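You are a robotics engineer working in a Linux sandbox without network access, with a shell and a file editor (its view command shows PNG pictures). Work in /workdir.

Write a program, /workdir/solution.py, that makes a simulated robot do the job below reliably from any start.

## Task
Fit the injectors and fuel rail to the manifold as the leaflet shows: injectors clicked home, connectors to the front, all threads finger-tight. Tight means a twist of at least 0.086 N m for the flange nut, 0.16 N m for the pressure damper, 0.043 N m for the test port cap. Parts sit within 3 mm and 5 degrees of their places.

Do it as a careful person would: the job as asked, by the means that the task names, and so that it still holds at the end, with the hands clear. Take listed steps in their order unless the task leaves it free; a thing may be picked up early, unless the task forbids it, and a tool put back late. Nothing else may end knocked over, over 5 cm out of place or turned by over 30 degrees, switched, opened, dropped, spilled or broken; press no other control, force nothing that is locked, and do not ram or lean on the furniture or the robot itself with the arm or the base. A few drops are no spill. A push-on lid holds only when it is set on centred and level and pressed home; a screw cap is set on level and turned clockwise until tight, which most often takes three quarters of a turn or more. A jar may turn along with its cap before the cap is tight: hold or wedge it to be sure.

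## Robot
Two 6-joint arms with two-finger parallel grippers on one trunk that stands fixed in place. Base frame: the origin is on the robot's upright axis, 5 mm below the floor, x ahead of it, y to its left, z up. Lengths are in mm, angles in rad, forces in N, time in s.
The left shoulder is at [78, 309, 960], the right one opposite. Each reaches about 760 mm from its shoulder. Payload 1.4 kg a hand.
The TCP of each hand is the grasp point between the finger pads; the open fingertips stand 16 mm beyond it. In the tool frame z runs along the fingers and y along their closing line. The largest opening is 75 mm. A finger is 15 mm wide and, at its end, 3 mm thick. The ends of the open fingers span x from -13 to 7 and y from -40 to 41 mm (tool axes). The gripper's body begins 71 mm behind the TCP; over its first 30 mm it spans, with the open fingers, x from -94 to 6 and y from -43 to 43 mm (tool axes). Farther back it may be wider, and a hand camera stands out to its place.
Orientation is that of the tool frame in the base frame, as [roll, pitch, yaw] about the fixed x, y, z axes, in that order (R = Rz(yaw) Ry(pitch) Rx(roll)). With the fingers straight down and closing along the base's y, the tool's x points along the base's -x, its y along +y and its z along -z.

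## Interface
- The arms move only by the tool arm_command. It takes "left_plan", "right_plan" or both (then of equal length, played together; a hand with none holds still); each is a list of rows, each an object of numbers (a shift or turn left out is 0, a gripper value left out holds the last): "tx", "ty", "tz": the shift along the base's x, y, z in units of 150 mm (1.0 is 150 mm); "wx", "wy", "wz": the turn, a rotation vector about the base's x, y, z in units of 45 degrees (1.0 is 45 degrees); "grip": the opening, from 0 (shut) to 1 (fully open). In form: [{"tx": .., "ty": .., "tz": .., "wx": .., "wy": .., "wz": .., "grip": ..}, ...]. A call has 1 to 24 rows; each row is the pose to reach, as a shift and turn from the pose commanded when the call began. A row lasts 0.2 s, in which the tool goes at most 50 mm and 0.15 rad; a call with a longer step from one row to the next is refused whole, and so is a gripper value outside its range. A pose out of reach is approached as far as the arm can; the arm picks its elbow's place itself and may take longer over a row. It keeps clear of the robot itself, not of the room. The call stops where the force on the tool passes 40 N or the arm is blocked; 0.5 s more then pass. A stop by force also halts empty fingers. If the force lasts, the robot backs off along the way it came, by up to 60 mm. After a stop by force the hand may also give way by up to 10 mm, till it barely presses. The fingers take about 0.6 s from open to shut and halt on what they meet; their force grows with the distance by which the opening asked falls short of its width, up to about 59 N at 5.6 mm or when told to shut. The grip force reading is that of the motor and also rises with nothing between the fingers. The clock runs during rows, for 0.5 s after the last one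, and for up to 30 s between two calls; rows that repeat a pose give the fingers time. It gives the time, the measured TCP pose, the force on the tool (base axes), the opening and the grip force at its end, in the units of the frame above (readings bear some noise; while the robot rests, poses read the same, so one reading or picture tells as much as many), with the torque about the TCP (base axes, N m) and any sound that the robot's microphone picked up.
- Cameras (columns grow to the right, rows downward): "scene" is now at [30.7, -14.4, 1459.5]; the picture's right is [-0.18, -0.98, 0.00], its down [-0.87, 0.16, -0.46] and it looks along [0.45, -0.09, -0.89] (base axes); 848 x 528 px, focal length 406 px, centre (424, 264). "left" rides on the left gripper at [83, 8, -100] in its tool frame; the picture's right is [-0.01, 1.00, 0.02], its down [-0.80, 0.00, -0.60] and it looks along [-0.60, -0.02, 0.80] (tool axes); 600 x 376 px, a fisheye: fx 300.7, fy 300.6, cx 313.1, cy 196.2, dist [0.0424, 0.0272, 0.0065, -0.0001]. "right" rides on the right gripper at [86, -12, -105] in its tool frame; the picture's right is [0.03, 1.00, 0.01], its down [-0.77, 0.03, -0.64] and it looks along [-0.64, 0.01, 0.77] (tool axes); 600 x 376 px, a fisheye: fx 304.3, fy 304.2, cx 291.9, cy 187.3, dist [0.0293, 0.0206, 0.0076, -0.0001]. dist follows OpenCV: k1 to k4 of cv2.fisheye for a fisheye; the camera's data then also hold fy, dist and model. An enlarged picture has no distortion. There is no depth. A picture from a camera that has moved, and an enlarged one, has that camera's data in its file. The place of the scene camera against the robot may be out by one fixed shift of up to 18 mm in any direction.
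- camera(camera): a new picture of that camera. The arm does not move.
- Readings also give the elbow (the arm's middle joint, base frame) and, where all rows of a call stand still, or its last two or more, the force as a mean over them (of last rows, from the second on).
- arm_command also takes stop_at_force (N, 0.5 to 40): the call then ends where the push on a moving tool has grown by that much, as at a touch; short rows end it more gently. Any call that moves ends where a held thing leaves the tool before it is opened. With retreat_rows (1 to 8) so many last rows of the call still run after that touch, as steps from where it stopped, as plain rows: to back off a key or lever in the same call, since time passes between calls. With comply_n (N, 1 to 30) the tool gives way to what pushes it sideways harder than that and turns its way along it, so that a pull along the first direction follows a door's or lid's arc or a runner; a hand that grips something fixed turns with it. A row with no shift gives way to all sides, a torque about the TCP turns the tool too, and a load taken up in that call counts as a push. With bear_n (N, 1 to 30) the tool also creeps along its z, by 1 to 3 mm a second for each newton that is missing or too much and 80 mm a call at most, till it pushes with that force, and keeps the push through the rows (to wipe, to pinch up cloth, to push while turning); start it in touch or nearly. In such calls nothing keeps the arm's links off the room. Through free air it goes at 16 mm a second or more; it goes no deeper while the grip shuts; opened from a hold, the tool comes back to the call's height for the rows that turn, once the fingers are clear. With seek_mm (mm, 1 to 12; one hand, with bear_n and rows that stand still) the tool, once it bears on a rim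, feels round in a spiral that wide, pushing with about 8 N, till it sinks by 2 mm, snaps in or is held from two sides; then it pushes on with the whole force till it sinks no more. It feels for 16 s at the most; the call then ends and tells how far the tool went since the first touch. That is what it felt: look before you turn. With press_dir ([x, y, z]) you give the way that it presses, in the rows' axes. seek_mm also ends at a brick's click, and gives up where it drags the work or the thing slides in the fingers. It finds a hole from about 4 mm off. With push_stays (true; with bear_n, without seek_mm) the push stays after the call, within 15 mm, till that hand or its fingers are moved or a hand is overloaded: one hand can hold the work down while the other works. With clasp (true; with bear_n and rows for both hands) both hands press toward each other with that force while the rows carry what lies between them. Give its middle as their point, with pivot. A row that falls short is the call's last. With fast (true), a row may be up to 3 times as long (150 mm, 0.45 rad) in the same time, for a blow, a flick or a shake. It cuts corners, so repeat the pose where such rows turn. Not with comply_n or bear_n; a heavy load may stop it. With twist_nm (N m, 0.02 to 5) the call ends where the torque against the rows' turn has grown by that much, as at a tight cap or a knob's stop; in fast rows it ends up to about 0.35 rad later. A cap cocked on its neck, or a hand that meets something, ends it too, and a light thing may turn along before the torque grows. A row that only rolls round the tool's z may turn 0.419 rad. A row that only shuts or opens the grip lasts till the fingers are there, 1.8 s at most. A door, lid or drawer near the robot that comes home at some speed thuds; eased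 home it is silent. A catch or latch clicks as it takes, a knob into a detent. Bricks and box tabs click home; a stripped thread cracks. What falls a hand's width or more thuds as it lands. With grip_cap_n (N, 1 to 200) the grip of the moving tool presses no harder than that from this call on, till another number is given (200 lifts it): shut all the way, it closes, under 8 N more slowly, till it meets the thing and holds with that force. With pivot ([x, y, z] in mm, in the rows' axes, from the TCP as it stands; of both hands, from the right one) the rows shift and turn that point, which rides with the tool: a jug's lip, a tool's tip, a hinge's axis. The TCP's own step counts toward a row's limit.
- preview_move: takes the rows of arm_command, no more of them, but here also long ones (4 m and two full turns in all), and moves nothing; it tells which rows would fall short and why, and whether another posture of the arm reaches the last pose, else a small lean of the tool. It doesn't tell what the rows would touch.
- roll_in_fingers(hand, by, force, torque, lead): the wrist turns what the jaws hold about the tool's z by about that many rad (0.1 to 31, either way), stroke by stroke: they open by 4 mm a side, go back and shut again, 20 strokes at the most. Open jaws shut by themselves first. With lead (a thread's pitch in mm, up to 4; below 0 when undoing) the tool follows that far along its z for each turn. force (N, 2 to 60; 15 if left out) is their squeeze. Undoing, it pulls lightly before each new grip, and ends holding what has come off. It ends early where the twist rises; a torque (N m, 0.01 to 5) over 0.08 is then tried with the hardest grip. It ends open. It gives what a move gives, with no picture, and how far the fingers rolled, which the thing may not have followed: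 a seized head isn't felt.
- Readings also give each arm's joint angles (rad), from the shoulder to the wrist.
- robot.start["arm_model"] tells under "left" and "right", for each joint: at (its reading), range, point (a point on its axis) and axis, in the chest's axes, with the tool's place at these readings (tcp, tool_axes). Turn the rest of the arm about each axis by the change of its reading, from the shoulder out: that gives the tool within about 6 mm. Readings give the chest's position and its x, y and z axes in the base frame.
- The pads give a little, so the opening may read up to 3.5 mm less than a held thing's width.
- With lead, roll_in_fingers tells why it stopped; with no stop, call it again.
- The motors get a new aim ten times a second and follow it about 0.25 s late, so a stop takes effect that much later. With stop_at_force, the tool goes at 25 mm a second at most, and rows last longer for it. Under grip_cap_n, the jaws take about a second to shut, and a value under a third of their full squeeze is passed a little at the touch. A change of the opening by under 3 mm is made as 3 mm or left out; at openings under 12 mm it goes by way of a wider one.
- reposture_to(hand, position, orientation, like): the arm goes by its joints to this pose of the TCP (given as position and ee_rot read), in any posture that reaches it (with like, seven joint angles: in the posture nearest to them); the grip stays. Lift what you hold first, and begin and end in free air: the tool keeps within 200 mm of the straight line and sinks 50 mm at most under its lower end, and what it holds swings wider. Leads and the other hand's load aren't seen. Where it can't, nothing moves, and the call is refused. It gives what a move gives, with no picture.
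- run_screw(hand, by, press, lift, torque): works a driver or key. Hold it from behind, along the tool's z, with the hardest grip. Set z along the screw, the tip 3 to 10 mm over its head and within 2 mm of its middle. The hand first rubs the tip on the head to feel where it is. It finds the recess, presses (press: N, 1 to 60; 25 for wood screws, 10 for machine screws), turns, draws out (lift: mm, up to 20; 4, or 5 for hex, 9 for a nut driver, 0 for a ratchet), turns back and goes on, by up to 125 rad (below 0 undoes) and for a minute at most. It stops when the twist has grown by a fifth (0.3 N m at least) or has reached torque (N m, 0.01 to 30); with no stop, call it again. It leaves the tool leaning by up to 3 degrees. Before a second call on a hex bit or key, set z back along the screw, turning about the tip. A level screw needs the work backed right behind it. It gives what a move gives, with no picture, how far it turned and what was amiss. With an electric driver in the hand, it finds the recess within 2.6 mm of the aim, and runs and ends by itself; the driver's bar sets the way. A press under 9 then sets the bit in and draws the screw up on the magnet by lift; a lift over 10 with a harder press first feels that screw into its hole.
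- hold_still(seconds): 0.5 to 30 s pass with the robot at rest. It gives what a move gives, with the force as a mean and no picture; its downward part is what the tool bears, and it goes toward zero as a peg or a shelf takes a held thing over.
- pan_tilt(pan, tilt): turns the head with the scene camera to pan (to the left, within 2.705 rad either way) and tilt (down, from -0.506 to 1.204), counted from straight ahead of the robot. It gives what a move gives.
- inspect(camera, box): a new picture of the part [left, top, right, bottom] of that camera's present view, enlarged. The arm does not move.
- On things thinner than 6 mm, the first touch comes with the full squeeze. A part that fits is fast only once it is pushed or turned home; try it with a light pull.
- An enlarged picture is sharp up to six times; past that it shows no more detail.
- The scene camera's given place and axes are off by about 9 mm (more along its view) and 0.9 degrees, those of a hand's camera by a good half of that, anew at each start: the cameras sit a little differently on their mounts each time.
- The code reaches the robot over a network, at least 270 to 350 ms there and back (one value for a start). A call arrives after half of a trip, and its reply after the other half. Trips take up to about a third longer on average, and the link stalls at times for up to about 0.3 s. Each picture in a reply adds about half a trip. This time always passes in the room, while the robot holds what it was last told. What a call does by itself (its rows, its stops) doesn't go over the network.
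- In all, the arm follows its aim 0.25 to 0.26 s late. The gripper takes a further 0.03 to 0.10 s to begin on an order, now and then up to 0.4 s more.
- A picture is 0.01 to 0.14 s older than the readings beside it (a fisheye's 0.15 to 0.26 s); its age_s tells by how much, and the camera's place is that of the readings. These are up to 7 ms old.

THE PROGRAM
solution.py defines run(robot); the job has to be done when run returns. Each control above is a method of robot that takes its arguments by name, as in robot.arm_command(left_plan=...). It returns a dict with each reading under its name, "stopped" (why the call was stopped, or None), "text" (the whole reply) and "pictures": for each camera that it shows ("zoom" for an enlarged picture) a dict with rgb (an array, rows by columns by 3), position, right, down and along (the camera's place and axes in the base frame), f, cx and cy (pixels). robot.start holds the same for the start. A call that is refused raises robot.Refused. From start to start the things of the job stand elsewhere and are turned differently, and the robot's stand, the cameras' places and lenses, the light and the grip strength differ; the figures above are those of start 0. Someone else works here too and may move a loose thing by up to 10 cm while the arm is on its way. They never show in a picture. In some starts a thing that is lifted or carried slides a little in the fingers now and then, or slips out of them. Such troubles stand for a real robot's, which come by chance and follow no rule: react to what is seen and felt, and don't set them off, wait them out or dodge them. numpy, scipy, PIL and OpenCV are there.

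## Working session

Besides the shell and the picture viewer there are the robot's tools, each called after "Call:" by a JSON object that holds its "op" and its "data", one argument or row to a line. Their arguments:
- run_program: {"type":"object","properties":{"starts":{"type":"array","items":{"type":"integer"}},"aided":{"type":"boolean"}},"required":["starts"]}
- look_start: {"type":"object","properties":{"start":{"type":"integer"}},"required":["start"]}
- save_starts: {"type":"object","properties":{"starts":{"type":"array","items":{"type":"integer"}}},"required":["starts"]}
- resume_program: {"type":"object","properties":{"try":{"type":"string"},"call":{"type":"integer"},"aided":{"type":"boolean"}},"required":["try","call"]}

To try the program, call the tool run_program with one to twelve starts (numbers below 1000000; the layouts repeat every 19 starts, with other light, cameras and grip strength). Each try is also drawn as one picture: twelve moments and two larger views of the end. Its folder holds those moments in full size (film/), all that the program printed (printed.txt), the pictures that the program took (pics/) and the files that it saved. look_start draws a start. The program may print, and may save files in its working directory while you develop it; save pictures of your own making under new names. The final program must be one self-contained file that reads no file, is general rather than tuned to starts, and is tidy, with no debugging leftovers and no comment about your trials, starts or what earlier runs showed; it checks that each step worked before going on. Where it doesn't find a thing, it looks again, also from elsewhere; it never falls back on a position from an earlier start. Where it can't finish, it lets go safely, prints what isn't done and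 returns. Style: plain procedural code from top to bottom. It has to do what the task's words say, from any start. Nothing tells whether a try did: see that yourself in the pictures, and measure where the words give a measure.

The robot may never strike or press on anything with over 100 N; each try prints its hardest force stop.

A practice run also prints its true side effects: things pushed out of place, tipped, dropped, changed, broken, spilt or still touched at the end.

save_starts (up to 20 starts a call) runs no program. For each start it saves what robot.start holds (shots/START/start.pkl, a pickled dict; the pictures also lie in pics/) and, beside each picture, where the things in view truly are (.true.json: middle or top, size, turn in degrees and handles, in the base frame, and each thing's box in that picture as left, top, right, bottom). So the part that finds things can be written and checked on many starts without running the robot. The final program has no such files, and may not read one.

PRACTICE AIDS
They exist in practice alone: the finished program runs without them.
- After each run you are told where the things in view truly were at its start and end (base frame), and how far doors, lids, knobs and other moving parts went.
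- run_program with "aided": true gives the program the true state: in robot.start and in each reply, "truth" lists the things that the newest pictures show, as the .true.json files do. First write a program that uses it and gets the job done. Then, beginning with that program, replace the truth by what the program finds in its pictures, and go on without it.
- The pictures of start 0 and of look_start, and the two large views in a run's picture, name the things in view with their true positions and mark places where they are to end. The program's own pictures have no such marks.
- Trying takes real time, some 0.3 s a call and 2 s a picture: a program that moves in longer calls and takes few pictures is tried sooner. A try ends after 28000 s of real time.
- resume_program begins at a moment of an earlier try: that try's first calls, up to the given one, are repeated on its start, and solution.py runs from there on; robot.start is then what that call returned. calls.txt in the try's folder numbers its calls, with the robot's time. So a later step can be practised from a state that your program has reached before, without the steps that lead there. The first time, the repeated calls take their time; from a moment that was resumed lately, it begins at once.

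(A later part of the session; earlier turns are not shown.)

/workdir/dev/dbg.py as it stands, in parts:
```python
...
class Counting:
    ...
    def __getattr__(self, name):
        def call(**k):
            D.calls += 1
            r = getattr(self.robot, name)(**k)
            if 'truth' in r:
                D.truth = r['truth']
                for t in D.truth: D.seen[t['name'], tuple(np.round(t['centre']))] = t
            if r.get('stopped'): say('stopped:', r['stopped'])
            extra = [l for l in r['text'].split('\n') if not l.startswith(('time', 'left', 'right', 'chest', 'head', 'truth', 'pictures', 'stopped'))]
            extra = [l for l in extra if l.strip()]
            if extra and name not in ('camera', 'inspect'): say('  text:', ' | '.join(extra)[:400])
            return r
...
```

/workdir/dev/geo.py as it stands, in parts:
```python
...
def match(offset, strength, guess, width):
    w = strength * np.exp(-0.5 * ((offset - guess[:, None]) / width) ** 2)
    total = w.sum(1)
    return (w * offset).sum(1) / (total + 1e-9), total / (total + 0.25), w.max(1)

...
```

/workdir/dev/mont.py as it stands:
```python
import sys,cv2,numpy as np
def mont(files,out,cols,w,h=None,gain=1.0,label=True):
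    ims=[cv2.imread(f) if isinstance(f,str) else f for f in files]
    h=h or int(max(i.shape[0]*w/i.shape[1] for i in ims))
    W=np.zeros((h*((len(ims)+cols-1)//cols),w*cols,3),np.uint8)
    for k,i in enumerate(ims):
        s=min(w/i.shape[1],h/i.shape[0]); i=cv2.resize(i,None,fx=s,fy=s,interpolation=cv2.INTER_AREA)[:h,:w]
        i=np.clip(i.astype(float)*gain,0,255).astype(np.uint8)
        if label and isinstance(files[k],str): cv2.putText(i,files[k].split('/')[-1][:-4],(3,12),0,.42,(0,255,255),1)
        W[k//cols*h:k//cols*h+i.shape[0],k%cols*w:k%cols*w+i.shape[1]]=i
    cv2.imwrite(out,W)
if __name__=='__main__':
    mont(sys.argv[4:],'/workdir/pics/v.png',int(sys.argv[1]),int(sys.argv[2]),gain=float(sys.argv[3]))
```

Call:
{"op": "run_program", "data": {
  "starts": [3,4],
  "aided": true
}}

```text
start 3: the program ran to its end; ended at 3202 s after 1895 calls; force stops 0; side effects: inj nut0 is still touched; picture: runs/035_start3/film.png
truly, at the start (base frame, mm): injector seal middle [484.0, -213.0, 740.0], turned 88.0 degrees; injector seal middle [602.0, 254.0, 740.0], turned -10.0 degrees; injector seal middle [421.0, 415.0, 740.0], turned -143.0 degrees; injector seal middle [454.0, -291.0, 740.0], turned -98.0 degrees; fuel rail middle [378.0, 51.0, 762.0], turned -86.0 degrees; rail spacer middle [638.0, -45.0, 746.0], turned -128.0 degrees; rail spacer middle [452.0, -189.0, 746.0], turned 179.0 degrees; orange injector middle [394.0, 300.0, 776.0], turned -156.0 degrees; orange injector middle [441.0, 304.0, 776.0], turned -168.0 degrees; orange injector middle [485.0, 306.0, 776.0], turned -150.0 degrees; orange injector middle [532.0, 310.0, 776.0], turned -164.0 degrees; flange nut middle [598.0, 325.0, 739.0], turned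 -94.0 degrees; flange nut middle [564.0, 417.0, 739.0], turned 171.0 degrees; pressure damper middle [350.0, -276.0, 753.0], turned 172.0 degrees; test port cap middle [332.0, -125.0, 742.0], turned 165.0 degrees
truly, at the end (base frame, mm): injector seal middle [474.0, -80.0, 788.0], turned -58.0 degrees; fuel rail middle [482.0, 69.0, 857.0], turned -86.0 degrees; rail spacer middle [508.0, -32.0, 850.0], turned -130.0 degrees; rail spacer middle [496.0, 142.0, 850.0], turned -142.0 degrees; orange injector middle [459.0, 7.0, 811.0], turned -86.0 degrees; orange injector middle [455.0, 175.0, 811.0], turned 4.0 degrees; orange injector middle [453.0, 95.0, 811.0], turned -86.0 degrees; orange injector middle [477.0, -88.0, 811.0], turned 23.0 degrees; flange nut middle [496.0, 142.0, 891.0], turned 162.0 degrees; flange nut middle [496.0, 142.0, 881.0], turned -106.0 degrees; pressure damper middle [350.0, -276.0, 753.0], turned 172.0 degrees; test port cap middle [332.0, -125.0, 742.0], turned 165.0 degrees; leaflet middle [793.0, 98.0, 867.0], turned -74.0 degrees
[1895] FAILED Trouble('a step went wrong too often') ['main:1754', 'job:1741', 'insist:1589']
[1895] RESULT real 3025 cpu 398 robot 3201.3 troubles ['190: the seal does not sit right', '295: the seal does not sit right', '390: the seal does not sit right', '427: the seal does not sit right', '474: the seal does not sit right', '520: the seal does not sit right', '840: the nut is not between the fingers', '1044: the nut does not go into its place', '1182: a pose is out of reach', '1327: a pose is out of reach', '1459: a pose is out of reach', '1598: a pose is out of reach', '1742: a pose is out of reach', '1895: a pose is out of reach']

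start 4: the program ran to its end; ended at 1792 s after 996 calls; force stops 1, the hardest at 43 N; side effects: none; picture: runs/035_start4/film.png
truly, at the start (base frame, mm): injector seal middle [435.0, -188.0, 749.0], turned -23.0 degrees; injector seal middle [370.0, -321.0, 749.0], turned 144.0 degrees; injector seal middle [607.0, 305.0, 749.0], turned -89.0 degrees; injector seal middle [453.0, -264.0, 749.0], turned 109.0 degrees; fuel rail middle [331.0, 50.0, 771.0], turned -91.0 degrees; rail spacer middle [620.0, -113.0, 755.0], turned -72.0 degrees; orange injector middle [367.0, 297.0, 785.0], turned -161.0 degrees; orange injector middle [415.0, 297.0, 785.0], turned -173.0 degrees; orange injector middle [458.0, 296.0, 785.0], turned -155.0 degrees; orange injector middle [506.0, 296.0, 785.0], turned -169.0 degrees; flange nut middle [568.0, 496.0, 748.0], turned 116.0 degrees; flange nut middle [360.0, 474.0, 748.0], turned -111.0 degrees; pressure damper middle [566.0, -135.0, 761.0], turned -78.0 degrees; test port cap middle [389.0, 456.0, 751.0], turned -155.0 degrees
truly, at the end (base frame, mm): injector seal middle [416.0, -88.0, 797.0], turned -113.0 degrees; injector seal middle [417.0, 0.0, 797.0], turned -6.0 degrees; injector seal middle [419.0, 176.0, 797.0], turned -69.0 degrees; injector seal middle [418.0, 88.0, 797.0], turned 159.0 degrees; fuel rail middle [436.0, 59.0, 866.0], turned -91.0 degrees; rail spacer middle [457.0, 132.0, 859.0], turned -42.0 degrees; orange injector middle [414.0, 169.0, 820.0], turned -34.0 degrees; orange injector middle [408.0, 0.0, 820.0], turned -90.0 degrees; orange injector middle [409.0, 88.0, 820.0], turned -90.0 degrees; orange injector middle [410.0, -95.0, 820.0], turned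 -39.0 degrees; flange nut middle [454.0, -44.0, 883.0], turned 111.0 degrees; flange nut middle [456.0, 132.0, 883.0], turned -78.0 degrees; pressure damper middle [415.0, -92.0, 900.0], turned 29.0 degrees; test port cap middle [418.0, 174.0, 889.0], turned -96.0 degrees
[996] RESULT real 1715 cpu 159 robot 1791.4 troubles ['274: the seal does not sit right', '411: no free way for the arm']
```

```bash
cd /workdir && ls runs | tail -3 && cut -c1-220 runs/035_start4/log.txt | sed -n 1,110p
```

```text
034_start13
035_start3
035_start4
  [51] identify damper o1 score=0.63 q=0.66 share=0.95 [ 149.94 -176.81   -0.2 ] axis [ 0. -0.  1.]
  [51] identify spacer o2 score=0.61 q=0.61 share=1.00 [ 203.33 -153.88    0.01] axis [-0. -0.  1.]
  [52] identify seal o3 score=0.68 q=0.71 share=1.00 [  19.39 -231.49    0.03] axis [-0. -0.  1.]
  [52] identify seal o4 score=0.69 q=0.72 share=1.00 [  38.81 -307.19    0.02] axis [-0. -0.  1.]
  [52] identify seal o5 score=0.69 q=0.70 share=1.00 [ -43.59 -365.68    0.03] axis [-0. -0.  1.]
  [56] identify seal o6 score=0.70 q=0.71 share=1.00 [185.57 262.98   0.05] axis [-0. -0.  1.]
  [56] identify nut o7 score=0.57 q=0.59 share=1.00 [144.38 452.96   0.05] axis [-0.  0.  1.]
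  [57] identify cap o8 score=0.69 q=0.70 share=1.00 [-33.78 411.28   0.12] axis [ 0. -0.  1.]
  [57] identify nut o9 score=0.58 q=0.60 share=1.00 [-63.07 428.74   0.05] axis [ 0. -0.  1.]
  [68] identify spacer o10 score=0.53 q=0.56 share=1.00 [131.28 -75.27  -0.1 ] axis [ 0. -0.  1.]
[68] bench [405.61  41.85 743.82] -0.9866516165661949 sd [4.97 3.53 3.09] true [417.5   43.29 743.  ] -1.0
[68] left off [-0.08  0.53 -0.58  0.43 -1.13 -2.45] slope [ 0.29 -0.   -0.   -0.07 -0.02 -0.01] sag [0.   0.46 1.35 4.1  3.62 1.94] mount [-6.58 -2.01  3.99 -0.12  0.4  -0.02] foot [-7.7   1.04  1.89  0.36 -0.38  0.03] s
[68] right off [ 0.1   0.01 -0.25  3.24  1.09  0.84] slope [ 0.12  0.02 -0.2   0.04  0.08  0.09] sag [0.   0.36 1.63 3.85 3.41 2.01] mount [-3.11 -2.01 -6.65  0.33 -0.8   0.26] foot [ 2.11 -1.49 -1.3  -0.35 -0.13  0.03] 
[68] HANDS ['left', 'right']
[68] seal [  19.39 -231.49    0.03] 0 TRUE [  21.54 -230.95] foot 0 yaw -22
[68] seal [  38.81 -307.19    0.02] 0 TRUE [  40.86 -306.62] foot 0 yaw 110
[68] seal [ -43.59 -365.68    0.03] 0 TRUE [ -41.13 -365.06] foot 0 yaw 145
[68] seal [185.57 262.98   0.05] 0 TRUE [184.91 264.98] foot 0 yaw -88
[68] injector [-49.73 245.88   5.03] 0 TRUE [-54.92 252.79] foot 5 yaw -160
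[68] injector [ -3.85 245.62   5.01] 0 TRUE [ -6.92 253.63] foot 5 yaw -172
[68] injector [ 42.13 245.68   5.04] 0 TRUE [ 36.09 253.38] foot 5 yaw -154
[68] injector [ 88.03 245.37   5.  ] 0 TRUE [ 84.08 254.22] foot 5 yaw -168
[68] spacer [ 203.33 -153.88    0.01] 0 TRUE [ 205.2  -152.73] foot 0 yaw -71
[68] spacer [131.28 -75.27  -0.1 ] 0 TRUE [131.82 -74.  ] foot 0 yaw -6
[68] rail [-106.24   -9.97    5.  ] 0 TRUE [-86.6   5.2] foot 5 yaw -90
[68] nut [144.38 452.96   0.05] 0 TRUE [142.58 455.27] foot 0 yaw 117
[68] nut [-63.07 428.74   0.05] 0 TRUE [-65.   429.64] foot 0 yaw -110
[68] cap [-33.78 411.28   0.12] 0 TRUE [-35.69 412.15] foot 0 yaw -154
[68] damper [ 149.94 -176.81   -0.2 ] 0 TRUE [ 151.59 -175.67] foot 0 yaw -77
[68] CHECKPOINT 00 real 88
[68] PLAN seal [185.57 262.98   0.05] -> [  0.  132.   47.4] left cost 0.59 width 33 tilts 20 20 az 0 20 final real 91
  [74] locate seal o11 q=0.67 n=472 [-0.27  1.09 -1.33  0.04  0.46  0.  ] [185.3  264.07  -1.28]
  [78] locate seal o12 q=0.66 n=475 [ 0.29 -2.19 -0.56  0.02  0.09 -0.  ] [185.59 261.88  -1.84]
[80] shut pad [185.9  262.4    9.16] F [4.18 0.97 1.4 ] tq [0.01 0.04 0.04] w 19.0 g 15.9
  [84] held seal o13 q=0.37/0.37 n=543 [-0.4   0.04 -0.21 -0.73 -0.43  0.17] w 18.8 
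[84] hover err [  0.81  -0.88 -10.66  -0.6    0.16  -0.  ]
  [90] held seal o14 q=0.36/0.36 n=539 [-0.03  0.09 -0.04 -0.38 -0.02  0.02] w 18.8 
[90] hover err [-0.1  -1.03  0.85 -0.26 -0.27  0.  ]
  [96] held seal o15 q=0.36/0.36 n=543 [-0.01  0.06 -0.   -0.03 -0.02  0.24] w 18.8 
[96] hover err [-0.56 -0.48  0.24 -0.03 -0.06  0.  ]
[97] bear 8 {} pad [ -0.13 132.86  61.03] F [-1.4   0.18 10.1 ] tq [ 0.03 -0.02  0.02] w 18.8 g 15.7 part [ -0.09 132.85  50.41] axis [-0.01 -0.05]
[98]   text: the left tool went since the first touch: [0.1, -0.1, -3.5]
[98] bear 9 {'seek_mm': 3} pad [  0.3  133.08  57.69] F [-1.48 -0.92 11.1 ] tq [0.05 0.1  0.05] w 18.8 g 16.1 part [ -0.14 133.1   47.07] axis [ 2.51 -0.21]
[99] bear 1 {} pad [  0.51 132.8   58.18] F [-0.5   0.19  7.8 ] tq [0.01 0.02 0.02] w 18.8 g 16.1 part [  0.08 132.8   47.57] axis [ 2.48 -0.09]
  [103] locate seal o16 q=0.70 n=412 [-0.26 -0.19  0.83 -0.27 -0.62 -0.  ] [ -0.26 131.81  48.4 ]
[103] CHECK seal [ -0.26 131.81  48.4 ] tilt [-0.62  0.27] yaw 19.6 TRUE [ -0.81 132.72] foot 48 yaw -68
[103] CHECKPOINT 01 real 144
[103] PLAN seal [  38.81 -307.19    0.02] -> [ 0.  44.  47.4] right cost 0.48 width 33 tilts 16 16 az 0 50 final real 147
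  [108] locate seal o17 q=0.76 n=496 [ 0.69 -0.1   0.62 -0.18 -0.09 -0.  ] [  39.5  -307.29    0.64]
  [111] locate seal o18 q=0.67 n=485 [-0.17  1.53 -0.3  -0.1   0.14 -0.  ] [  39.33 -305.76    0.35]
[113] shut pad [  39.96 -304.77   10.58] F [0.29 0.7  0.  ] tq [ 0.04 -0.02  0.01] w 19.0 g 15.7
  [117] held seal o19 q=0.42/0.42 n=532 [-0.35  0.34 -0.22 -0.78 -0.46  0.05] w 18.8 
[117] hover err [ 1.25  2.04 -6.38 -0.86 -0.53 -0.  ]
  [122] learn q=0.58 n=1477 |x|=4.7 [-3.36  0.73 -1.8  -0.25  0.16  0.21] sd [0.09 0.1  0.14] 
  [123] held seal o20 q=0.41/0.41 n=535 [-1.44 -0.63 -0.93 -0.12 -0.08 -0.01] w 18.8 
[123] hover err [-4.79 -0.7  -3.28 -0.64 -0.05 -0.  ]
  [129] held seal o21 q=0.40/0.40 n=531 [ 0.39  0.28  0.23 -0.21 -0.01  0.14] w 18.8 
[129] hover err [-0.26 -1.03  0.11 -0.36 -0.19 -0.  ]
  [132] held seal o22 q=0.39/0.39 n=538 [ 0.3  -0.04  0.23  0.04  0.06  0.1 ] w 18.8 
[132] hover err [-0.57  0.79  1.32  0.28 -0.17 -0.  ]
  [138] held seal o23 q=0.41/0.40 n=534 [-0.3   0.19 -0.25  0.02 -0.1   0.12] w 18.8 
[138] hover err [-1.01  1.11 -0.28 -0.3  -0.03 -0.  ]
  [141] held seal o24 q=0.39/0.39 n=539 [-0.37  0.49 -0.37 -0.21 -0.02  0.12] w 18.8 
[141] hover err [ 1.94 -0.1   2.04  0.04 -0.56  0.  ]
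[142] bear 8 {} pad [-0.36 44.8  58.27] F [-1.    0.08  8.2 ] tq [-0.03  0.05  0.  ] w 18.8 g 15.9 part [-1.13 44.6  47.29] axis [-0.1  -0.29]
[143] bear 1 {} pad [-0.25 45.13 59.24] F [0.67 1.61 5.2 ] tq [ 0.   -0.01  0.01] w 18.8 g 15.8 part [-1.02 44.93 48.27] axis [-0.1  -0.29]
  [147] locate seal o25 q=0.68 n=485 [-0.56  0.09  1.47 -2.42  0.34  0.  ] [-0.56 44.09 49.73]
[147] CHECK seal [-0.56 44.09 49.73] tilt [0.34 2.42] yaw 49.6 TRUE [-1.29 45.69] foot 49 yaw 160
[153] bear 12 {} pad [-0.08 43.62 60.04] F [ 0.5   0.11 11.5 ] tq [-0.11  0.08 -0.02] w 13.9 g 0.0
  [158] locate seal o26 q=0.70 n=420 [-0.14 -0.46 -1.38  2.52 -0.26 -0.  ] [-0.7  43.62 48.35]
[158] CHECK seal [-0.7  43.62 48.35] tilt [ 0.08 -0.1 ] yaw 49.7 TRUE [-0.28 44.71] foot 48 yaw 160
[158] CHECKPOINT 02 real 215
[158] PLAN seal [ -43.59 -365.68    0.03] -> [  0.  -44.   47.4] right cost 0.35 width 33 tilts 0 0 az -80 -230 final real 217
  [161] learn q=0.00 n=0 |x|=0.0 [0. 0. 0. 0. 0. 0.] sd [1.15 1.08 1.03] REJECTED
  [161] learn q=0.00 n=0 |x|=0.0 [0. 0. 0. 0. 0. 0.] sd [3.27 3.24 3.17] REJECTED
  [162] locate seal o27 q=0.71 n=551 [ 2.43  0.1   1.15 -0.42  0.01 -0.  ] [ -41.17 -365.58    1.18]
  [165] locate seal o28 q=0.66 n=535 [ 0.24  0.16 -0.24 -0.07  0.04 -0.  ] [ -40.92 -365.42    0.94]
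[166] shut pad [ -41.84 -364.79    9.93] F [-0.39 -0.71  2.3 ] tq [-0.02  0.02 -0.01] w 19.0 g 15.9
  [171] held seal o29 q=0.43/0.43 n=535 [-0.12  0.27 -0.15 -0.39 -0.11  0.09] w 18.8 
[171] hover err [-1.23  0.63 -7.78  0.4  -0.49 -0.  ]
  [177] held seal o30 q=0.40/0.41 n=533 [-0.75 -0.02 -0.57  0.52 -0.29 -0.3 ] w 18.8 
[177] hover err [ 1.24  1.52  1.8  -0.16 -0.09 -0.  ]
  [183] held seal o31 q=0.42/0.42 n=531 [ 0.09  0.02  0.   -0.07  0.26 -0.24] w 18.8 
[183] hover err [ 0.17  1.51  2.55  0.59  0.08 -0.  ]
  [186] held seal o32 q=0.43/0.43 n=531 [-0.03 -0.05 -0.06  0.17 -0.04 -0.27] w 18.8 
[186] hover err [-0.39  0.33 -0.07  0.1   0.19  0.  ]
[187] bear 8 {} pad [  1.75 -45.31  58.37] F [-0.17  4.2   7.6 ] tq [-0.14  0.   -0.04] w 18.8 g 15.2 part [  1.21 -44.75  49.47] axis [-0.71 -0.05]
[188]   text: the right tool went since the first touch: [0.0, -0.1, -1.3]
[188] bear 9 {'seek_mm': 3} pad [  2.06 -46.5   56.56] F [-3.09  5.15 12.2 ] tq [-0.09  0.05 -0.01] w 18.8 g 15.4 part [  1.13 -45.8   47.7 ] axis [ 1.86 -0.97]
[189] bear 1 {} pad [  2.26 -46.19  58.27] F [-5.33  1.61  1.8 ] tq [-0.03  0.01 -0.07] w 18.8 g 15.9 part [  1.33 -45.45  49.42] axis [ 1.87 -1.21]
  [193] locate seal o33 q=0.66 n=540 [ 0.54 -0.86  1.33 -5.85 -3.8   0.  ] [  0.54 -44.86  50.75]
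[193] CHECK seal [  0.54 -44.86  50.75] tilt [-3.79  5.83] yaw -149.8 TRUE [  0.26 -43.29] foot 48 yaw -5
[197] bear 12 {} pad [  1.06 -45.58  61.72] F [-2.6   0.16 12.6 ] tq [ 0.   -0.03  0.02] w 13.9 g 0.1
  [202] locate seal o34 q=0.65 n=535 [ 0.37 -0.08  0.07  1.98 -2.39  0.38] [  0.91 -44.93  50.82]
[202] CHECK seal [  0.91 -44.93  50.82] tilt [-6.2   3.84] yaw -149.4 TRUE [  0.26 -43.29] foot 48 yaw -5
[205] bear 12 {} pad [  0.64 -45.92  60.9 ] F [-0.14  2.5  10.8 ] tq [-0.08  0.15 -0.02] w 13.9 g 0.0
  [210] locate seal o35 q=0.64 n=476 [-0.42  0.35 -2.12  3.99  6.4   0.  ] [  0.49 -44.58  48.7 ]
[210] CHECK seal [  0.49 -44.58  48.7 ] tilt [ 0.18 -0.14] yaw -149.6 TRUE [  0.26 -43.29] foot 48 yaw -5
[210] CHECKPOINT 03 real 292
[210] PLAN seal [  19.39 -231.49    0.03] -> [   0.  -132.    47.4] right cost 0.35 width 33 tilts 0 0 az -80 -20 final real 294
  [214] locate seal o36 q=0.73 n=553 [ 0.86  0.21  0.05 -0.32  0.15 -0.  ] [  20.25 -231.28    0.08]
  [220] locate seal o37 q=0.66 n=539 [ 0.13  0.3   0.17 -0.14  0.04  0.  ] [  20.38 -230.98    0.25]
[221] shut pad [  20.39 -230.22    9.81] F [-1.69 -0.73  0.3 ] tq [0.   0.04 0.05] w 19.4 g 14.5
  [225] held seal o38 q=0.37/0.37 n=535 [-0.02  0.25 -0.06 -0.41  0.01  0.29] w 18.8 
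[225] hover err [-0.61 -3.03 -8.47 -0.74  0.21 -0.  ]
  [228] held seal o39 q=0.37/0.37 n=536 [-0.05 -0.12 -0.02 -0.21  0.11  0.36] w 18.8 
[228] hover err [-0.9   1.8  -0.24 -0.34 -0.19 -0.  ]
  [234] held seal o40 q=0.36/0.37 n=533 [ 0.33  0.12  0.22 -0.12 -0.01  0.16] w 18.8 
[234] hover err [ 1.45 -1.18  0.74 -0.17 -0.18 -0.  ]
  [237] held seal o41 q=0.36/0.36 n=538 [-0.42 -0.07 -0.31 -0.21  0.04  0.22] w 18.8 
```

View /workdir/runs/035_start4/s_end.jpg

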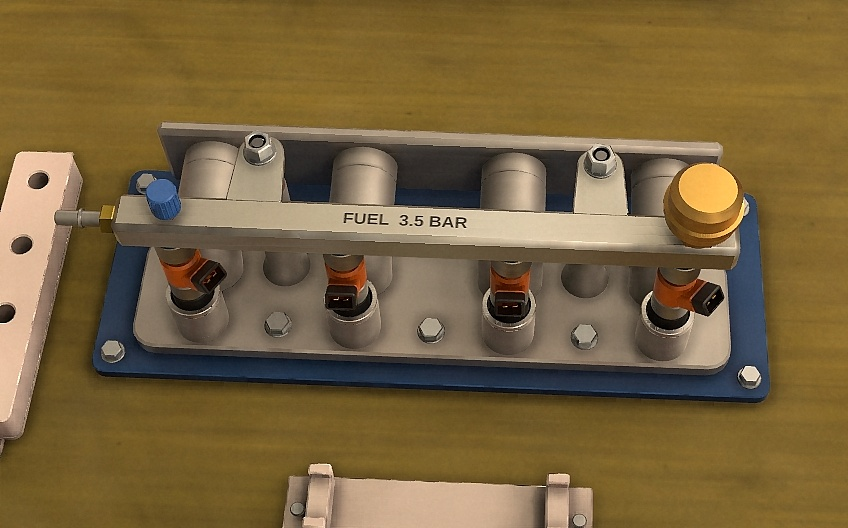

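```bash
cd /workdir && cat > lg.sh <<'EOF'
#!/bin/bash
# lg.sh run from to [grep -v pattern]
awk -v a=$2 -v b=$3 '{ if (match($0,/\[[0-9]+\]/)) n=substr($0,RSTART+1,RLENGTH-2)+0; if (n>=a && n<=b) print }' runs/$1/log.txt | grep -Ev "${4:-zzzz}" | sed -E 's/ +/ /g; s/\[ /[/g; s/ \]/]/g; s/ tq \[[^]]*\]//; s/; the commanded pose is now the measured one//; s/([0-9]\.[0-9])[0-9]+([] ])/\1\2/g' | cut -c1-190
EOF
chmod +x lg.sh; ./lg.sh 035_start4 238 560 "held|hover|locate"
```

```text
[247] bear 8 {} pad [-0.8 -131.5 58.1] F [-1.1 -0.0 7.9] w 18.8 g 15.9 part [-0.2 -131.7 48.5] axis [0.3 -0.3]
[248] bear 1 {} pad [-0.4 -131.6 59.0] F [1.0 0.7 3.8] w 18.8 g 16.4 part [0.1 -131.8 49.4] axis [0.1 -0.2]
[252] CHECK seal [1.3 -132.1 50.7] tilt [-9.5 4.6] yaw 59.1 TRUE [0.8 -131.3] foot 47 yaw 38
[258] bear 12 {} pad [0.4 -131.5 62.4] F [0.9 -0.7 13.8] w 13.9 g 0.1
[263] CHECK seal [0.7 -131.8 50.6] tilt [-7.3 2.5] yaw 59.2 TRUE [0.8 -131.3] foot 48 yaw 37
[269] bear 12 {} pad [-1.0 -130.5 62.3] F [2.4 0.7 12.1] w 13.7 g 0.1
[274] CHECK seal [0.3 -131.6 50.0] tilt [-5.4 2.0] yaw 59.1 TRUE [-0.2 -131.3] foot 48 yaw 37
Trouble: the seal does not sit right
[274] TROUBLE the seal does not sit right ['fit_part:1508']
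[274] PLAN seal [0.3 -131.6 50.0] -> [0. -132. 47.4] right cost 0.3 width 33 tilts 4 8 az -231 -20 final real 367
[281] shut pad [-1.2 -131.5 59.1] F [0.0 -0.4 1.5] w 18.8 g 15.6
[300] bear 8 {} pad [0.8 -131.4 56.2] F [0.7 0.7 7.1] w 18.8 g 16.1 part [-0.2 -130.7 47.1] axis [-0.1 -0.2]
[301] bear 1 {} pad [1.0 -131.3 56.6] F [-1.7 -0.4 2.1] w 18.8 g 15.6 part [-0.0 -130.6 47.5] axis [-0.1 -0.2]
[305] CHECK seal [-0.5 -131.5 48.5] tilt [0.5 0.6] yaw -90.3 TRUE [-0.2 -131.3] foot 48 yaw -112
[305] CHECKPOINT 04 real 408
[305] PLAN injector [-49.7 245.8 5.0] -> [0. 132. 40.3] left cost 0.0 width 27 tilts 0 0 az -51 70 final real 418
[314] shut pad [-49.7 243.8 64.2] F [1.0 -0.8 1.7] w 12.2 g 52.9
[322] bear 5 {} pad [-0.5 131.6 99.4] F [1.5 -0.5 7.4] w 12.3 g 53.3 part [-0.3 132.3 41.1] axis [0.1 -0.1]
[323] bear 14 {} pad [-1.2 130.8 98.5] F [0.4 1.0 12.1] w 12.3 g 53.7 part [-0.9 131.2 40.2] axis [0.0 0.1]
[324] text: heard: snap
[324] bear 20 {} pad [-1.3 130.8 97.0] F [0.9 3.2 18.2] w 12.3 g 53.5 part [-1.0 131.2 38.7] axis [0.0 0.1]
[325] bear 1 {} pad [-1.2 131.2 98.6] F [0.8 2.4 3.7] w 12.3 g 52.5 part [-0.9 131.7 40.2] axis [0.0 0.0]
[329] CHECK injector [-0.1 132.7 40.8] tilt [0.2 -0.1] yaw -179.8 TRUE [-5.6 125.6] foot 40 yaw -33
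[329] CHECKPOINT 05 real 455
[329] PLAN injector [42.1 245.6 5.0] -> [0. 44. 40.3] left cost 0.0 width 27 tilts 8 8 az -85 -20 final real 459
[339] shut pad [43.6 243.1 65.9] F [-1.5 0.2 -0.3] w 12.2 g 53.4
[356] bear 5 {} pad [1.3 43.9 101.3] F [2.6 -1.4 7.7] w 12.2 g 53.2 part [1.0 44.0 40.8] axis [-0.3 -0.1]
[357] bear 14 {} pad [0.8 44.3 100.4] F [-1.3 0.1 11.3] w 12.2 g 52.6 part [0.6 44.5 39.9] axis [-0.4 -0.1]
[358] text: heard: snap
[358] bear 20 {} pad [1.0 44.2 98.5] F [1.5 -1.3 18.7] w 12.2 g 53.0 part [0.8 44.4 38.0] axis [-0.5 -0.1]
[359] bear 1 {} pad [1.9 43.6 100.2] F [-3.3 0.4 1.2] w 12.2 g 53.0 part [1.7 43.6 39.7] axis [-0.4 0.0]
[363] CHECK injector [1.2 43.9 40.2] tilt [0.4 -0.1] yaw -179.8 TRUE [-9.2 44.5] foot 40 yaw -89
[363] CHECKPOINT 06 real 504
[363] PLAN injector [-3.8 245.6 5.0] -> [0. -44. 40.3] left cost 0.1 width 27 tilts 8 8 az -258 -140 final real 507
[366] PLAN injector [-4.5 245.6 4.7] -> [0. -44. 40.3] left cost 0.1 width 27 tilts 8 8 az -51 60 final real 516
[373] shut pad [-2.4 244.5 64.6] F [-2.4 0.2 0.9] w 12.2 g 53.0
[394] bear 5 {} pad [-0.1 -43.8 100.1] F [-2.4 2.1 2.4] w 12.2 g 53.1 part [0.1 -44.5 40.9] axis [-0.3 0.2]
[395] bear 14 {} pad [-1.2 -44.6 98.3] F [4.7 0.5 14.8] w 12.2 g 53.2 part [-1.2 -45.6 39.0] axis [-0.1 0.6]
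[396] text: heard: snap
[396] bear 20 {} pad [-1.4 -44.7 96.3] F [5.0 1.4 18.5] w 12.2 g 53.3 part [-1.5 -46.0 37.1] axis [-0.1 0.9]
[397] bear 1 {} pad [-0.2 -44.1 98.6] F [0.0 3.3 4.1] w 12.2 g 53.1 part [-0.2 -45.0 39.3] axis [-0.1 0.5]
[401] CHECK injector [0.5 -43.4 40.3] tilt [0.1 0.0] yaw -179.0 TRUE [-8.7 -43.4] foot 40 yaw -89
[401] CHECKPOINT 07 real 560
[401] PLAN injector [88.0 245.3 5.] -> [0. -132. 40.3] left cost 0.8 width 27 tilts 16 16 az 80 -160 final real 562
[410] shut pad [88.1 247.4 64.9] F [-1.8 -1.0 0.1] w 12.2 g 52.9
Trouble: no free way for the arm
[411] TROUBLE no free way for the arm ['fit_part:1499', 'bring:1461', 'set_down:1407', 'travel:803', 'swing_to:787', 'route:781']
[426] bear 5 {} pad [87.4 244.7 63.8] F [-3.0 1.1 5.1] w 12.2 g 52.4 part [87.8 244.0 3.6] axis [-0.1 0.4]
[431] CHECK injector [87.8 245.3 3.7] tilt [0.4 -0.3] yaw 77.9 TRUE [83.1 253.2] foot 5 yaw -150
[431] PLAN injector [87.8 245.3 3.7] -> [0. -132. 40.3] left cost 0.5 width 27 tilts 16 16 az -262 -160 final real 596
[434] PLAN injector [87.9 245.6 3.8] -> [0. -132. 40.3] left cost 0.6 width 27 tilts 16 16 az 88 -160 final real 602
[444] shut pad [88.6 245.0 64.0] F [2.7 -0.1 1.2] w 12.2 g 53.1
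 [451] learn q=0.5 n=1187 |x|=4.7 [-1.7 -2.0 0.0 -0.1 0.0 -0.1] sd [0.1 0.1 0.2] 
[459] bear 5 {} pad [1.1 -130.9 100.3] F [0.4 -2.7 6.] w 12.2 g 53.4 part [1.7 -130.5 40.6] axis [-0.7 -0.2]
[460] bear 14 {} pad [1.1 -130.4 97.8] F [-4.0 2.3 12.] w 12.3 g 52.7 part [2.4 -129.8 38.2] axis [-1.3 -0.4]
[461] text: heard: snap
[461] bear 20 {} pad [0.9 -130.2 96.0] F [-5.4 -3.2 19.8] w 12.5 g 53.4 part [2.5 -129.4 36.4] axis [-1.7 -0.6]
[462] bear 1 {} pad [0.3 -132.0 98.6] F [-5.1 3.9 3.4] w 12.5 g 52.4 part [1.3 -131.3 39.0] axis [-1.1 -0.6]
[466] CHECK injector [-0.3 -132.2 40.3] tilt [-0.0 -0.1] yaw 178.7 TRUE [-5.1 -137.4] foot 40 yaw -38
[466] CHECKPOINT 08 real 643
[466] PLAN spacer [203.3 -153.8 0.0] -> [38. 88. 103.4] right cost 0.7 width 30 tilts 36 36 az 20 50 final real 647
[479] shut pad [202.4 -154.9 16.7] F [-2.3 -0.9 -0.5] w 17.7 g 36.8
[496] bear 5 {} pad [37.5 86.6 120.2] F [-1.1 -0.2 5.7] w 17.7 g 36.7 part [38.8 88.7 101.5] axis [-0.0 -0.5]
[497] bear 1 {} pad [37.2 86.9 120.4] F [-1.2 -1.3 3.4] w 17.7 g 37.2 part [38.5 89.0 101.6] axis [0.0 -0.6]
[501] CHECK spacer [38.7 89.0 103.2] tilt [-0.1 -0.5] yaw 30.3 TRUE [37.9 89.3] foot 104 yaw -41
[501] CHECKPOINT 09 real 691
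[501] PLAN spacer [131.2 -75.2 -0.1] -> [38. -88. 103.4] right cost 4.9 width 25 tilts 24 24 az -260 30 final real 693
[515] stopped: stopped in row 1 (right hand): the force on the tool passed its limit at 43 N (the readings are from after the stop)
[515] text: stops so far: 1, the hardest at 43 N
[515] shut pad [140.1 -79.4 11.] F [2.3 -0.1 7.6] w 17.7 g 36.8
[516] text: stops so far: 1, the hardest at 43 N
[517] text: stops so far: 1, the hardest at 43 N
[520] text: stops so far: 1, the hardest at 43 N
[521] text: stops so far: 1, the hardest at 43 N
[522] text: stops so far: 1, the hardest at 43 N
[525] text: stops so far: 1, the hardest at 43 N
[525] bear 5 {} pad [28.1 -93.9 117.0] F [-1.5 -1.3 8.4] w 17.7 g 36.9 part [38.3 -87.8 101.7] axis [-0.0 -0.2]
[526] text: stops so far: 1, the hardest at 43 N
[526] bear 1 {} pad [28.4 -93.7 117.5] F [-3.1 -1.9 3.1] w 17.7 g 37.1 part [38.6 -87.6 102.2] axis [-0.0 -0.2]
[527] text: stops so far: 1, the hardest at 43 N
[528] text: stops so far: 1, the hardest at 43 N
[530] CHECK spacer [37.6 -87.8 103.5] tilt [-0.4 -0.4] yaw -70.2 TRUE [38.0 -87.6] foot 104 yaw -76
[530] CHECKPOINT 10 real 731
[530] PLAN rail [-106.2 -9.9 5.] -> [0. 0. 99.6] left cost 0.1 width 36 tilts 8 8 az -90 -90 final real 732
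[531] text: stops so far: 1, the hardest at 43 N
[532] text: stops so far: 1, the hardest at 43 N
[533] text: stops so far: 1, the hardest at 43 N
[534] text: stops so far: 1, the hardest at 43 N
[537] text: stops so far: 1, the hardest at 43 N
[538] text: stops so far: 1, the hardest at 43 N
[539] text: stops so far: 1, the hardest at 43 N
[541] text: stops so far: 1, the hardest at 43 N
[541] shut pad [-106. -9.7 27.7] F [-1.0 1.5 0.1] w 21.7 g 52.9
[542] text: stops so far: 1, the hardest at 43 N
[543] text: stops so far: 1, the hardest at 43 N
[546] text: stops so far: 1, the hardest at 43 N
[547] text: stops so far: 1, the hardest at 43 N
[550] text: stops so far: 1, the hardest at 43 N
[550] bear 10 {} pad [0.7 0.9 120.9] F [1.4 -1.9 6.9] w 21.7 g 53.1 part [0.3 0.8 98.9] axis [0. -0.1]
[551] text: stops so far: 1, the hardest at 43 N
[551] bear 1 {} pad [1.0 0.9 121.4] F [-3.1 2.0 -2.1] w 21.7 g 52.5 part [0.6 0.7 99.4] axis [-0. -0.1]
[552] text: stops so far: 1, the hardest at 43 N
[553] text: stops so far: 1, the hardest at 43 N
[555] CHECK rail [0.0 0.5 99.5] tilt [-0.3 -0.3] yaw -0.1 TRUE [18.2 16.0] foot 99 yaw -90
[555] CHECKPOINT 11 real 769
[555] PLAN nut [-63.0 428.7 0.0] -> [38. 88. 134.6] left cost 0.5 width 27 tilts 8 8 az 39 70 final real 771
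[556] text: stops so far: 1, the hardest at 43 N
[557] text: stops so far: 1, the hardest at 43 N
[558] text: stops so far: 1, the hardest at 43 N
```

```bash
cd /workdir && sed -i "s/'pictures', 'stopped'))\]/'pictures', 'stopped', 'stops so far'))]/" dev/dbg.py && sed -i 's/| grep -Ev "${4:-zzzz}"/| grep -v "stops so far" | grep -Ev "${4:-zzzz}"/' lg.sh; ./lg.sh 035_start4 502 524; ./lg.sh 035_start4 556 999 "held|hover|locate|PLAN" | sed -E 's/pad \[[^]]*\] F \[[^]]*\]//; s/stopped: stopped in//; s/tilt \[[^]]*\]//'
```

```text
 [505] locate spacer o92 q=0.6 n=388 [0.0 -1.3 0.1 0.0 0.1 0.] [131.3 -76.6 0.0]
 [514] locate spacer o93 q=0.0 n=254 [1.1 -1.7 -0.4 -0.0 0.2 0.] [132.4 -78.4 -0.4]
[515] stopped: stopped in row 1 (right hand): the force on the tool passed its limit at 43 N (the readings are from after the stop)
[515] shut pad [140.1 -79.4 11.] F [2.3 -0.1 7.6] w 17.7 g 36.8
 [519] held spacer o94 q=0.39/0.6 n=278 [-5.6 0.1 6.7 -0.4 -1.3 0.1] w 17.7 SLID
[519] hover err [2.4 -3.2 -1.3 -3.3 -0.3 0.0]
 [524] held spacer o95 q=0.63/0.6 n=296 [-0.1 0.0 0.0 -0.0 -0.0 0.0] w 17.7 
[524] hover err [0.3 -0.5 0.2 -0.2 -0.1 -0.]
[567] shut  w 12.0 g 38.6
[584] bear 4 {}  w 12.0 g 39.1 part [37.6 88.6 140.8] axis [-0.0 -0.2]
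[585] first stroke  w 12.0 g 38.9 part [39.1 87.5 140.2] axis [-0.6 0.1]
[586] bear -3 {}  w 12.0 g 39.2 part [39.4 87.5 141.0] axis [-0.5 0.0]
[587] bear 1 {}  w 12.0 g 39.0 part [39.3 87.6 140.6] axis [-0.5 0.0]
[591] CHECK nut [38.7 87.9 141.3]  yaw -109.8 TRUE [36.9 89.3] foot 142 yaw 161
[594] CHECK nut [38.0 88.0 141.8]  yaw -109.6 TRUE [36.9 89.3] foot 142 yaw 161
[599] stroke 0 from -0 turned 180  w 12.0 g 38.9
[605] stroke 1 from -1 turned 180  w 12.0 g 39.9
[611] stroke 2 from -0 turned 180  w 12.0 g 39.5
[615] CHECK nut [37.9 88.0 139.7]  yaw 70.7 TRUE [36.9 89.3] foot 140 yaw -19
[620] stroke 3 from -1 turned 180  w 12.2 g 38.4
[626] stroke 4 from -1 turned 180  w 12.0 g 39.6
[632] stroke 5 from -0 turned 180  w 12.0 g 39.4
[636] CHECK nut [38.0 88. 137.6]  yaw -109.2 TRUE [36.9 89.3] foot 138 yaw 161
[641] stroke 6 from -1 turned 181  w 12.2 g 38.3
[646] stroke 7 from -0 turned 179  w 12.0 g 38.6
[653] stroke 8 from -1 turned 180  w 12.0 g 39.0
[657] CHECK nut [38.0 88.0 135.7]  yaw 70.8 TRUE [36.9 89.3] foot 136 yaw -19
[662] stroke 9 from -1 turned 181  w 12.0 g 40.0
[670] stroke 10 from 0 turned 179  w 12.0 g 38.6
[675]  row 7 (left hand): the torque grew by the amount asked
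[675] stroke 11 from -1 turned 46  w 12.0 g 41.2
[679] CHECK nut [38. 88.0 134.2]  yaw 25.7 TRUE [36.9 89.3] foot 135 yaw -64
[683]  row 2 (left hand): the torque grew by the amount asked
[683] stroke 12 from 45 turned 3  w 12.2 g 39.6
[684] finish  w 12.9 g 43.7
[686] CHECKPOINT 12 real 1030
 [688] learn q=0.0 n=0 |x|=0.0 [0. 0. 0. 0. 0. 0.] sd [0.9 0.8 1.] REJECTED
 [688] learn q=0.0 n=0 |x|=0.0 [0. 0. 0. 0. 0. 0.] sd [3.1 3.1 3.1] REJECTED
[693] shut  w 12.0 g 39.9
[716] bear 4 {}  w 12.0 g 39.6 part [38.1 -86.9 140.8] axis [-0.1 0.0]
[717] first stroke  w 12.0 g 39.4 part [37.3 -88.8 140.0] axis [0.2 0.0]
[718] bear -3 {}  w 12.0 g 39.5 part [37.6 -88.5 141.9] axis [0.4 -0.2]
[719] bear 1 {}  w 12.0 g 39.6 part [37.5 -88.2 141.2] axis [0.3 -0.2]
[723] CHECK nut [38.6 -87.5 141.4]  yaw -99.2 TRUE [38.0 -86.6] foot 142 yaw -9
[729] CHECK nut [38.2 -87.9 141.0]  yaw -99.5 TRUE [38.0 -86.6] foot 142 yaw -9
[733] stroke 0 from 10 turned 110  w 12.2 g 37.6
[738] stroke 1 from -1 turned 121  w 12.0 g 38.6
[743] stroke 2 from -0 turned 120  w 12.0 g 38.3
[747] CHECK nut [38.1 -87.9 140.3]  yaw -89.6 TRUE [38.0 -86.6] foot 140 yaw 1
[750] stroke 3 from -1 turned 120  w 12.0 g 39.1
[755] stroke 4 from -0 turned 120  w 12.0 g 39.0
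[763] stroke 5 from 0 turned 119  w 12.0 g 39.3
[767] CHECK nut [38.0 -87.9 139.1]  yaw -89.6 TRUE [38.0 -86.6] foot 139 yaw 1
[770] stroke 6 from -1 turned 120  w 12.0 g 38.8
[775] stroke 7 from -0 turned 120  w 12.0 g 38.9
[780] stroke 8 from -0 turned 120  w 12.0 g 39.0
[784] CHECK nut [38.1 -87.9 137.7]  yaw -90.0 TRUE [38.0 -86.6] foot 138 yaw 0
[787] stroke 9 from 0 turned 120  w 12.0 g 38.2
[792] stroke 10 from -0 turned 120  w 12.0 g 39.3
[797] stroke 11 from -0 turned 120  w 12.0 g 39.8
[801] CHECK nut [38.0 -88.0 136.6]  yaw -90.4 TRUE [38.0 -86.6] foot 137 yaw 0
[804] stroke 12 from 0 turned 120  w 12.0 g 38.4
[809] stroke 13 from -0 turned 120  w 12.0 g 38.5
[814] stroke 14 from -0 turned 120  w 12.0 g 38.7
[818] CHECK nut [38.1 -88.0 135.2]  yaw -90.1 TRUE [38.0 -86.6] foot 135 yaw 0
[821] stroke 15 from 0 turned 120  w 12.0 g 39.0
[826]  row 16 (right hand): the torque grew by the amount asked
[826] stroke 16 from 0 turned 115  w 12.0 g 38.4
[830] CHECK nut [38.1 -88. 134.5]  yaw 34.1 TRUE [38.0 -86.6] foot 135 yaw 124
[833]  row 2 (right hand): the torque grew by the amount asked
[833] stroke 17 from -4 turned 2  w 12.0 g 41.7
[834] finish  w 12.9 g 46.3
[836] CHECKPOINT 13 real 1280
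[845] shut  w 13.5 g 33.5
[859] bear 4 {}  w 13.7 g 32.7 part [0.0 130.6 139.7] axis [-0.3 -0.4]
[860] first stroke  w 13.7 g 33.0 part [1.1 129.5 139.5] axis [-0.5 0.2]
[861] bear -3 {}  w 13.7 g 32.7 part [1.1 129.2 140.3] axis [-0.3 0.1]
[862] bear 1 {}  w 13.7 g 33.1 part [1.0 129.2 139.9] axis [-0.3 0.1]
[866] CHECK cap [0.8 129.2 139.9]  yaw -59.4 TRUE [-1.7 130.7] foot 140 yaw 143
[869] CHECK cap [0.1 130.0 140.2]  yaw -59.4 TRUE [-1.7 130.7] foot 140 yaw 143
[874] stroke 0 from 0 turned 179  w 13.5 g 33.7
[879] stroke 1 from -0 turned 180  w 13.5 g 33.5
[884] stroke 2 from -0 turned 180  w 13.5 g 32.2
[888] CHECK cap [0.0 130.0 138.8]  yaw 121.6 TRUE [-1.7 130.7] foot 139 yaw -29
[891] stroke 3 from -0 turned 179  w 13.5 g 32.4
[897] stroke 4 from -0 turned 179  w 13.5 g 33.0
[902]  row 11 (left hand): the torque grew by the amount asked
[902] stroke 5 from -0 turned 71  w 13.5 g 33.1
[906] CHECK cap [0.1 130.0 137.9]  yaw 52.3 TRUE [-1.7 130.7] foot 138 yaw -94
[909]  row 3 (left hand): the torque grew by the amount asked
[909] stroke 6 from -0 turned 3  w 13.5 g 38.0
[910] finish  w 13.5 g 37.3
[912] CHECKPOINT 14 real 1518
[926] shut  w 38.0 g 53.5
[943] bear 4 {}  w 38.0 g 53.6 part [-0.3 -135.7 141.1] axis [-0.0 -0.0]
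[944] first stroke  w 38.0 g 53.2 part [1.9 -137.2 140.1] axis [-0.2 0.5]
[945] bear -3 {}  w 38.0 g 53.1 part [1.6 -136.8 141.1] axis [-0.0 0.4]
[946] bear 1 {}  w 38.0 g 52.3 part [1.7 -136.6 140.5] axis [-0.0 0.4]
[950] CHECK damper [1.0 -135.5 140.8]  yaw -29.1 TRUE [-0.1 -135.3] foot 142 yaw -90
[953] CHECK damper [-0.3 -135.9 140.8]  yaw -29.3 TRUE [-0.1 -135.3] foot 142 yaw -90
[957] stroke 0 from -0 turned 180  w 37.4 g 53.0
[962] stroke 1 from 0 turned 180  w 37.4 g 52.7
[967] stroke 2 from 0 turned 179  w 37.4 g 52.9
[971] CHECK damper [-0.2 -135.9 138.6]  yaw 153.0 TRUE [-0.1 -135.3] foot 140 yaw 93
[974] stroke 3 from 0 turned 179  w 37.4 g 53.2
[979] stroke 4 from -0 turned 180  w 37.2 g 52.6
[984]  row 8 (right hand): the torque grew by the amount asked
[984] stroke 5 from -0 turned 54  w 37.2 g 52.8
[988] CHECK damper [-0.3 -135.9 137.0]  yaw 102.3 TRUE [-0.1 -135.3] foot 138 yaw 41
[991]  row 3 (right hand): the torque grew by the amount asked
[991] stroke 6 from -0 turned 9  w 37.0 g 52.8
[992] finish  w 37.6 g 53.5
[996] CHECK seal [-0.5 -131.5 48.5]  yaw -90.3 TRUE [0.8 -131.3] foot 48 yaw -112
[996] CHECK seal [-0.7 43.6 48.3]  yaw 49.7 TRUE [-0.2 44.7] foot 48 yaw 160
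[996] CHECK seal [0.4 -44.5 48.7]  yaw -149.6 TRUE [0.2 -43.2] foot 48 yaw -5
[996] CHECK seal [-0.2 131.8 48.4]  yaw 19.6 TRUE [-0.8 132.7] foot 48 yaw -68
[996] CHECK injector [-0.1 132.7 40.8]  yaw -179.8 TRUE [-5.6 125.6] foot 40 yaw -33
[996] CHECK injector [0.5 -43.4 40.3]  yaw -179.0 TRUE [-8.7 -43.4] foot 40 yaw -89
[996] CHECK injector [1.2 43.9 40.2]  yaw -179.8 TRUE [-9.2 44.5] foot 40 yaw -89
[996] CHECK injector [-0.3 -132.2 40.3]  yaw 178.7 TRUE [-5.0 -138.4] foot 40 yaw -38
[996] CHECK spacer [38.7 89.0 103.2]  yaw 30.3 TRUE [37.9 89.3] foot 104 yaw -41
[996] CHECK spacer [37.6 -87.8 103.5]  yaw -70.2 TRUE [38.0 -87.6] foot 104 yaw -76
[996] CHECK rail [0.0 0.5 99.5]  yaw -0.1 TRUE [18.2 16.0] foot 100 yaw -90
[996] CHECK nut [38.1 -88.0 134.5]  yaw 32.0 TRUE [38.0 -86.6] foot 135 yaw 112
[996] CHECK nut [38.0 88.0 134.2]  yaw 22.7 TRUE [36.9 89.3] foot 135 yaw -77
[996] CHECK cap [0.1 130.0 137.9]  yaw 49.4 TRUE [-1.7 130.7] foot 138 yaw -95
[996] CHECK damper [-0.3 -135.8 137.0]  yaw 93.8 TRUE [-0.1 -135.3] foot 138 yaw 30
[996] CHECKPOINT end real 1715
[996] RESULT real 1715 cpu 159 robot 1791.4 troubles ['274: the seal does not sit right', '411: no free way for the arm']
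```

```bash
cd /workdir && sed -n 505,517p runs/035_start4/calls.txt | cut -c1-260; python dev/mont.py 3 450 1.0 runs/035_start4/o092* runs/035_start4/o093* runs/035_start4/o094*; ls runs/035_start4 | grep -v "^o"; ls runs/035_start4/pics | wc -l; du -sh runs/035_start4; df -h /workdir | tail -1
```

```text
505 803.7 s inspect
506 805.8 s arm_command
507 806.9 s arm_command
508 808.0 s arm_command
509 809.2 s arm_command
510 810.2 s arm_command
511 811.6 s arm_command
512 812.7 s arm_command
513 813.8 s arm_command
514 814.2 s inspect
515 815.8 s arm_command
516 817.2 s arm_command
517 820.4 s arm_command
calls.txt
ck_00.pkl
ck_01.pkl
ck_02.pkl
ck_03.pkl
ck_04.pkl
ck_05.pkl
ck_06.pkl
ck_07.pkl
ck_08.pkl
ck_09.pkl
ck_10.pkl
ck_11.pkl
ck_12.pkl
ck_13.pkl
ck_14.pkl
ck_end.pkl
film
film.png
log.txt
pics
printed.txt
s_end.jpg
solution.py
596
173M	runs/035_start4
/dev/vda        252G  2.8G   79G   4% /
```

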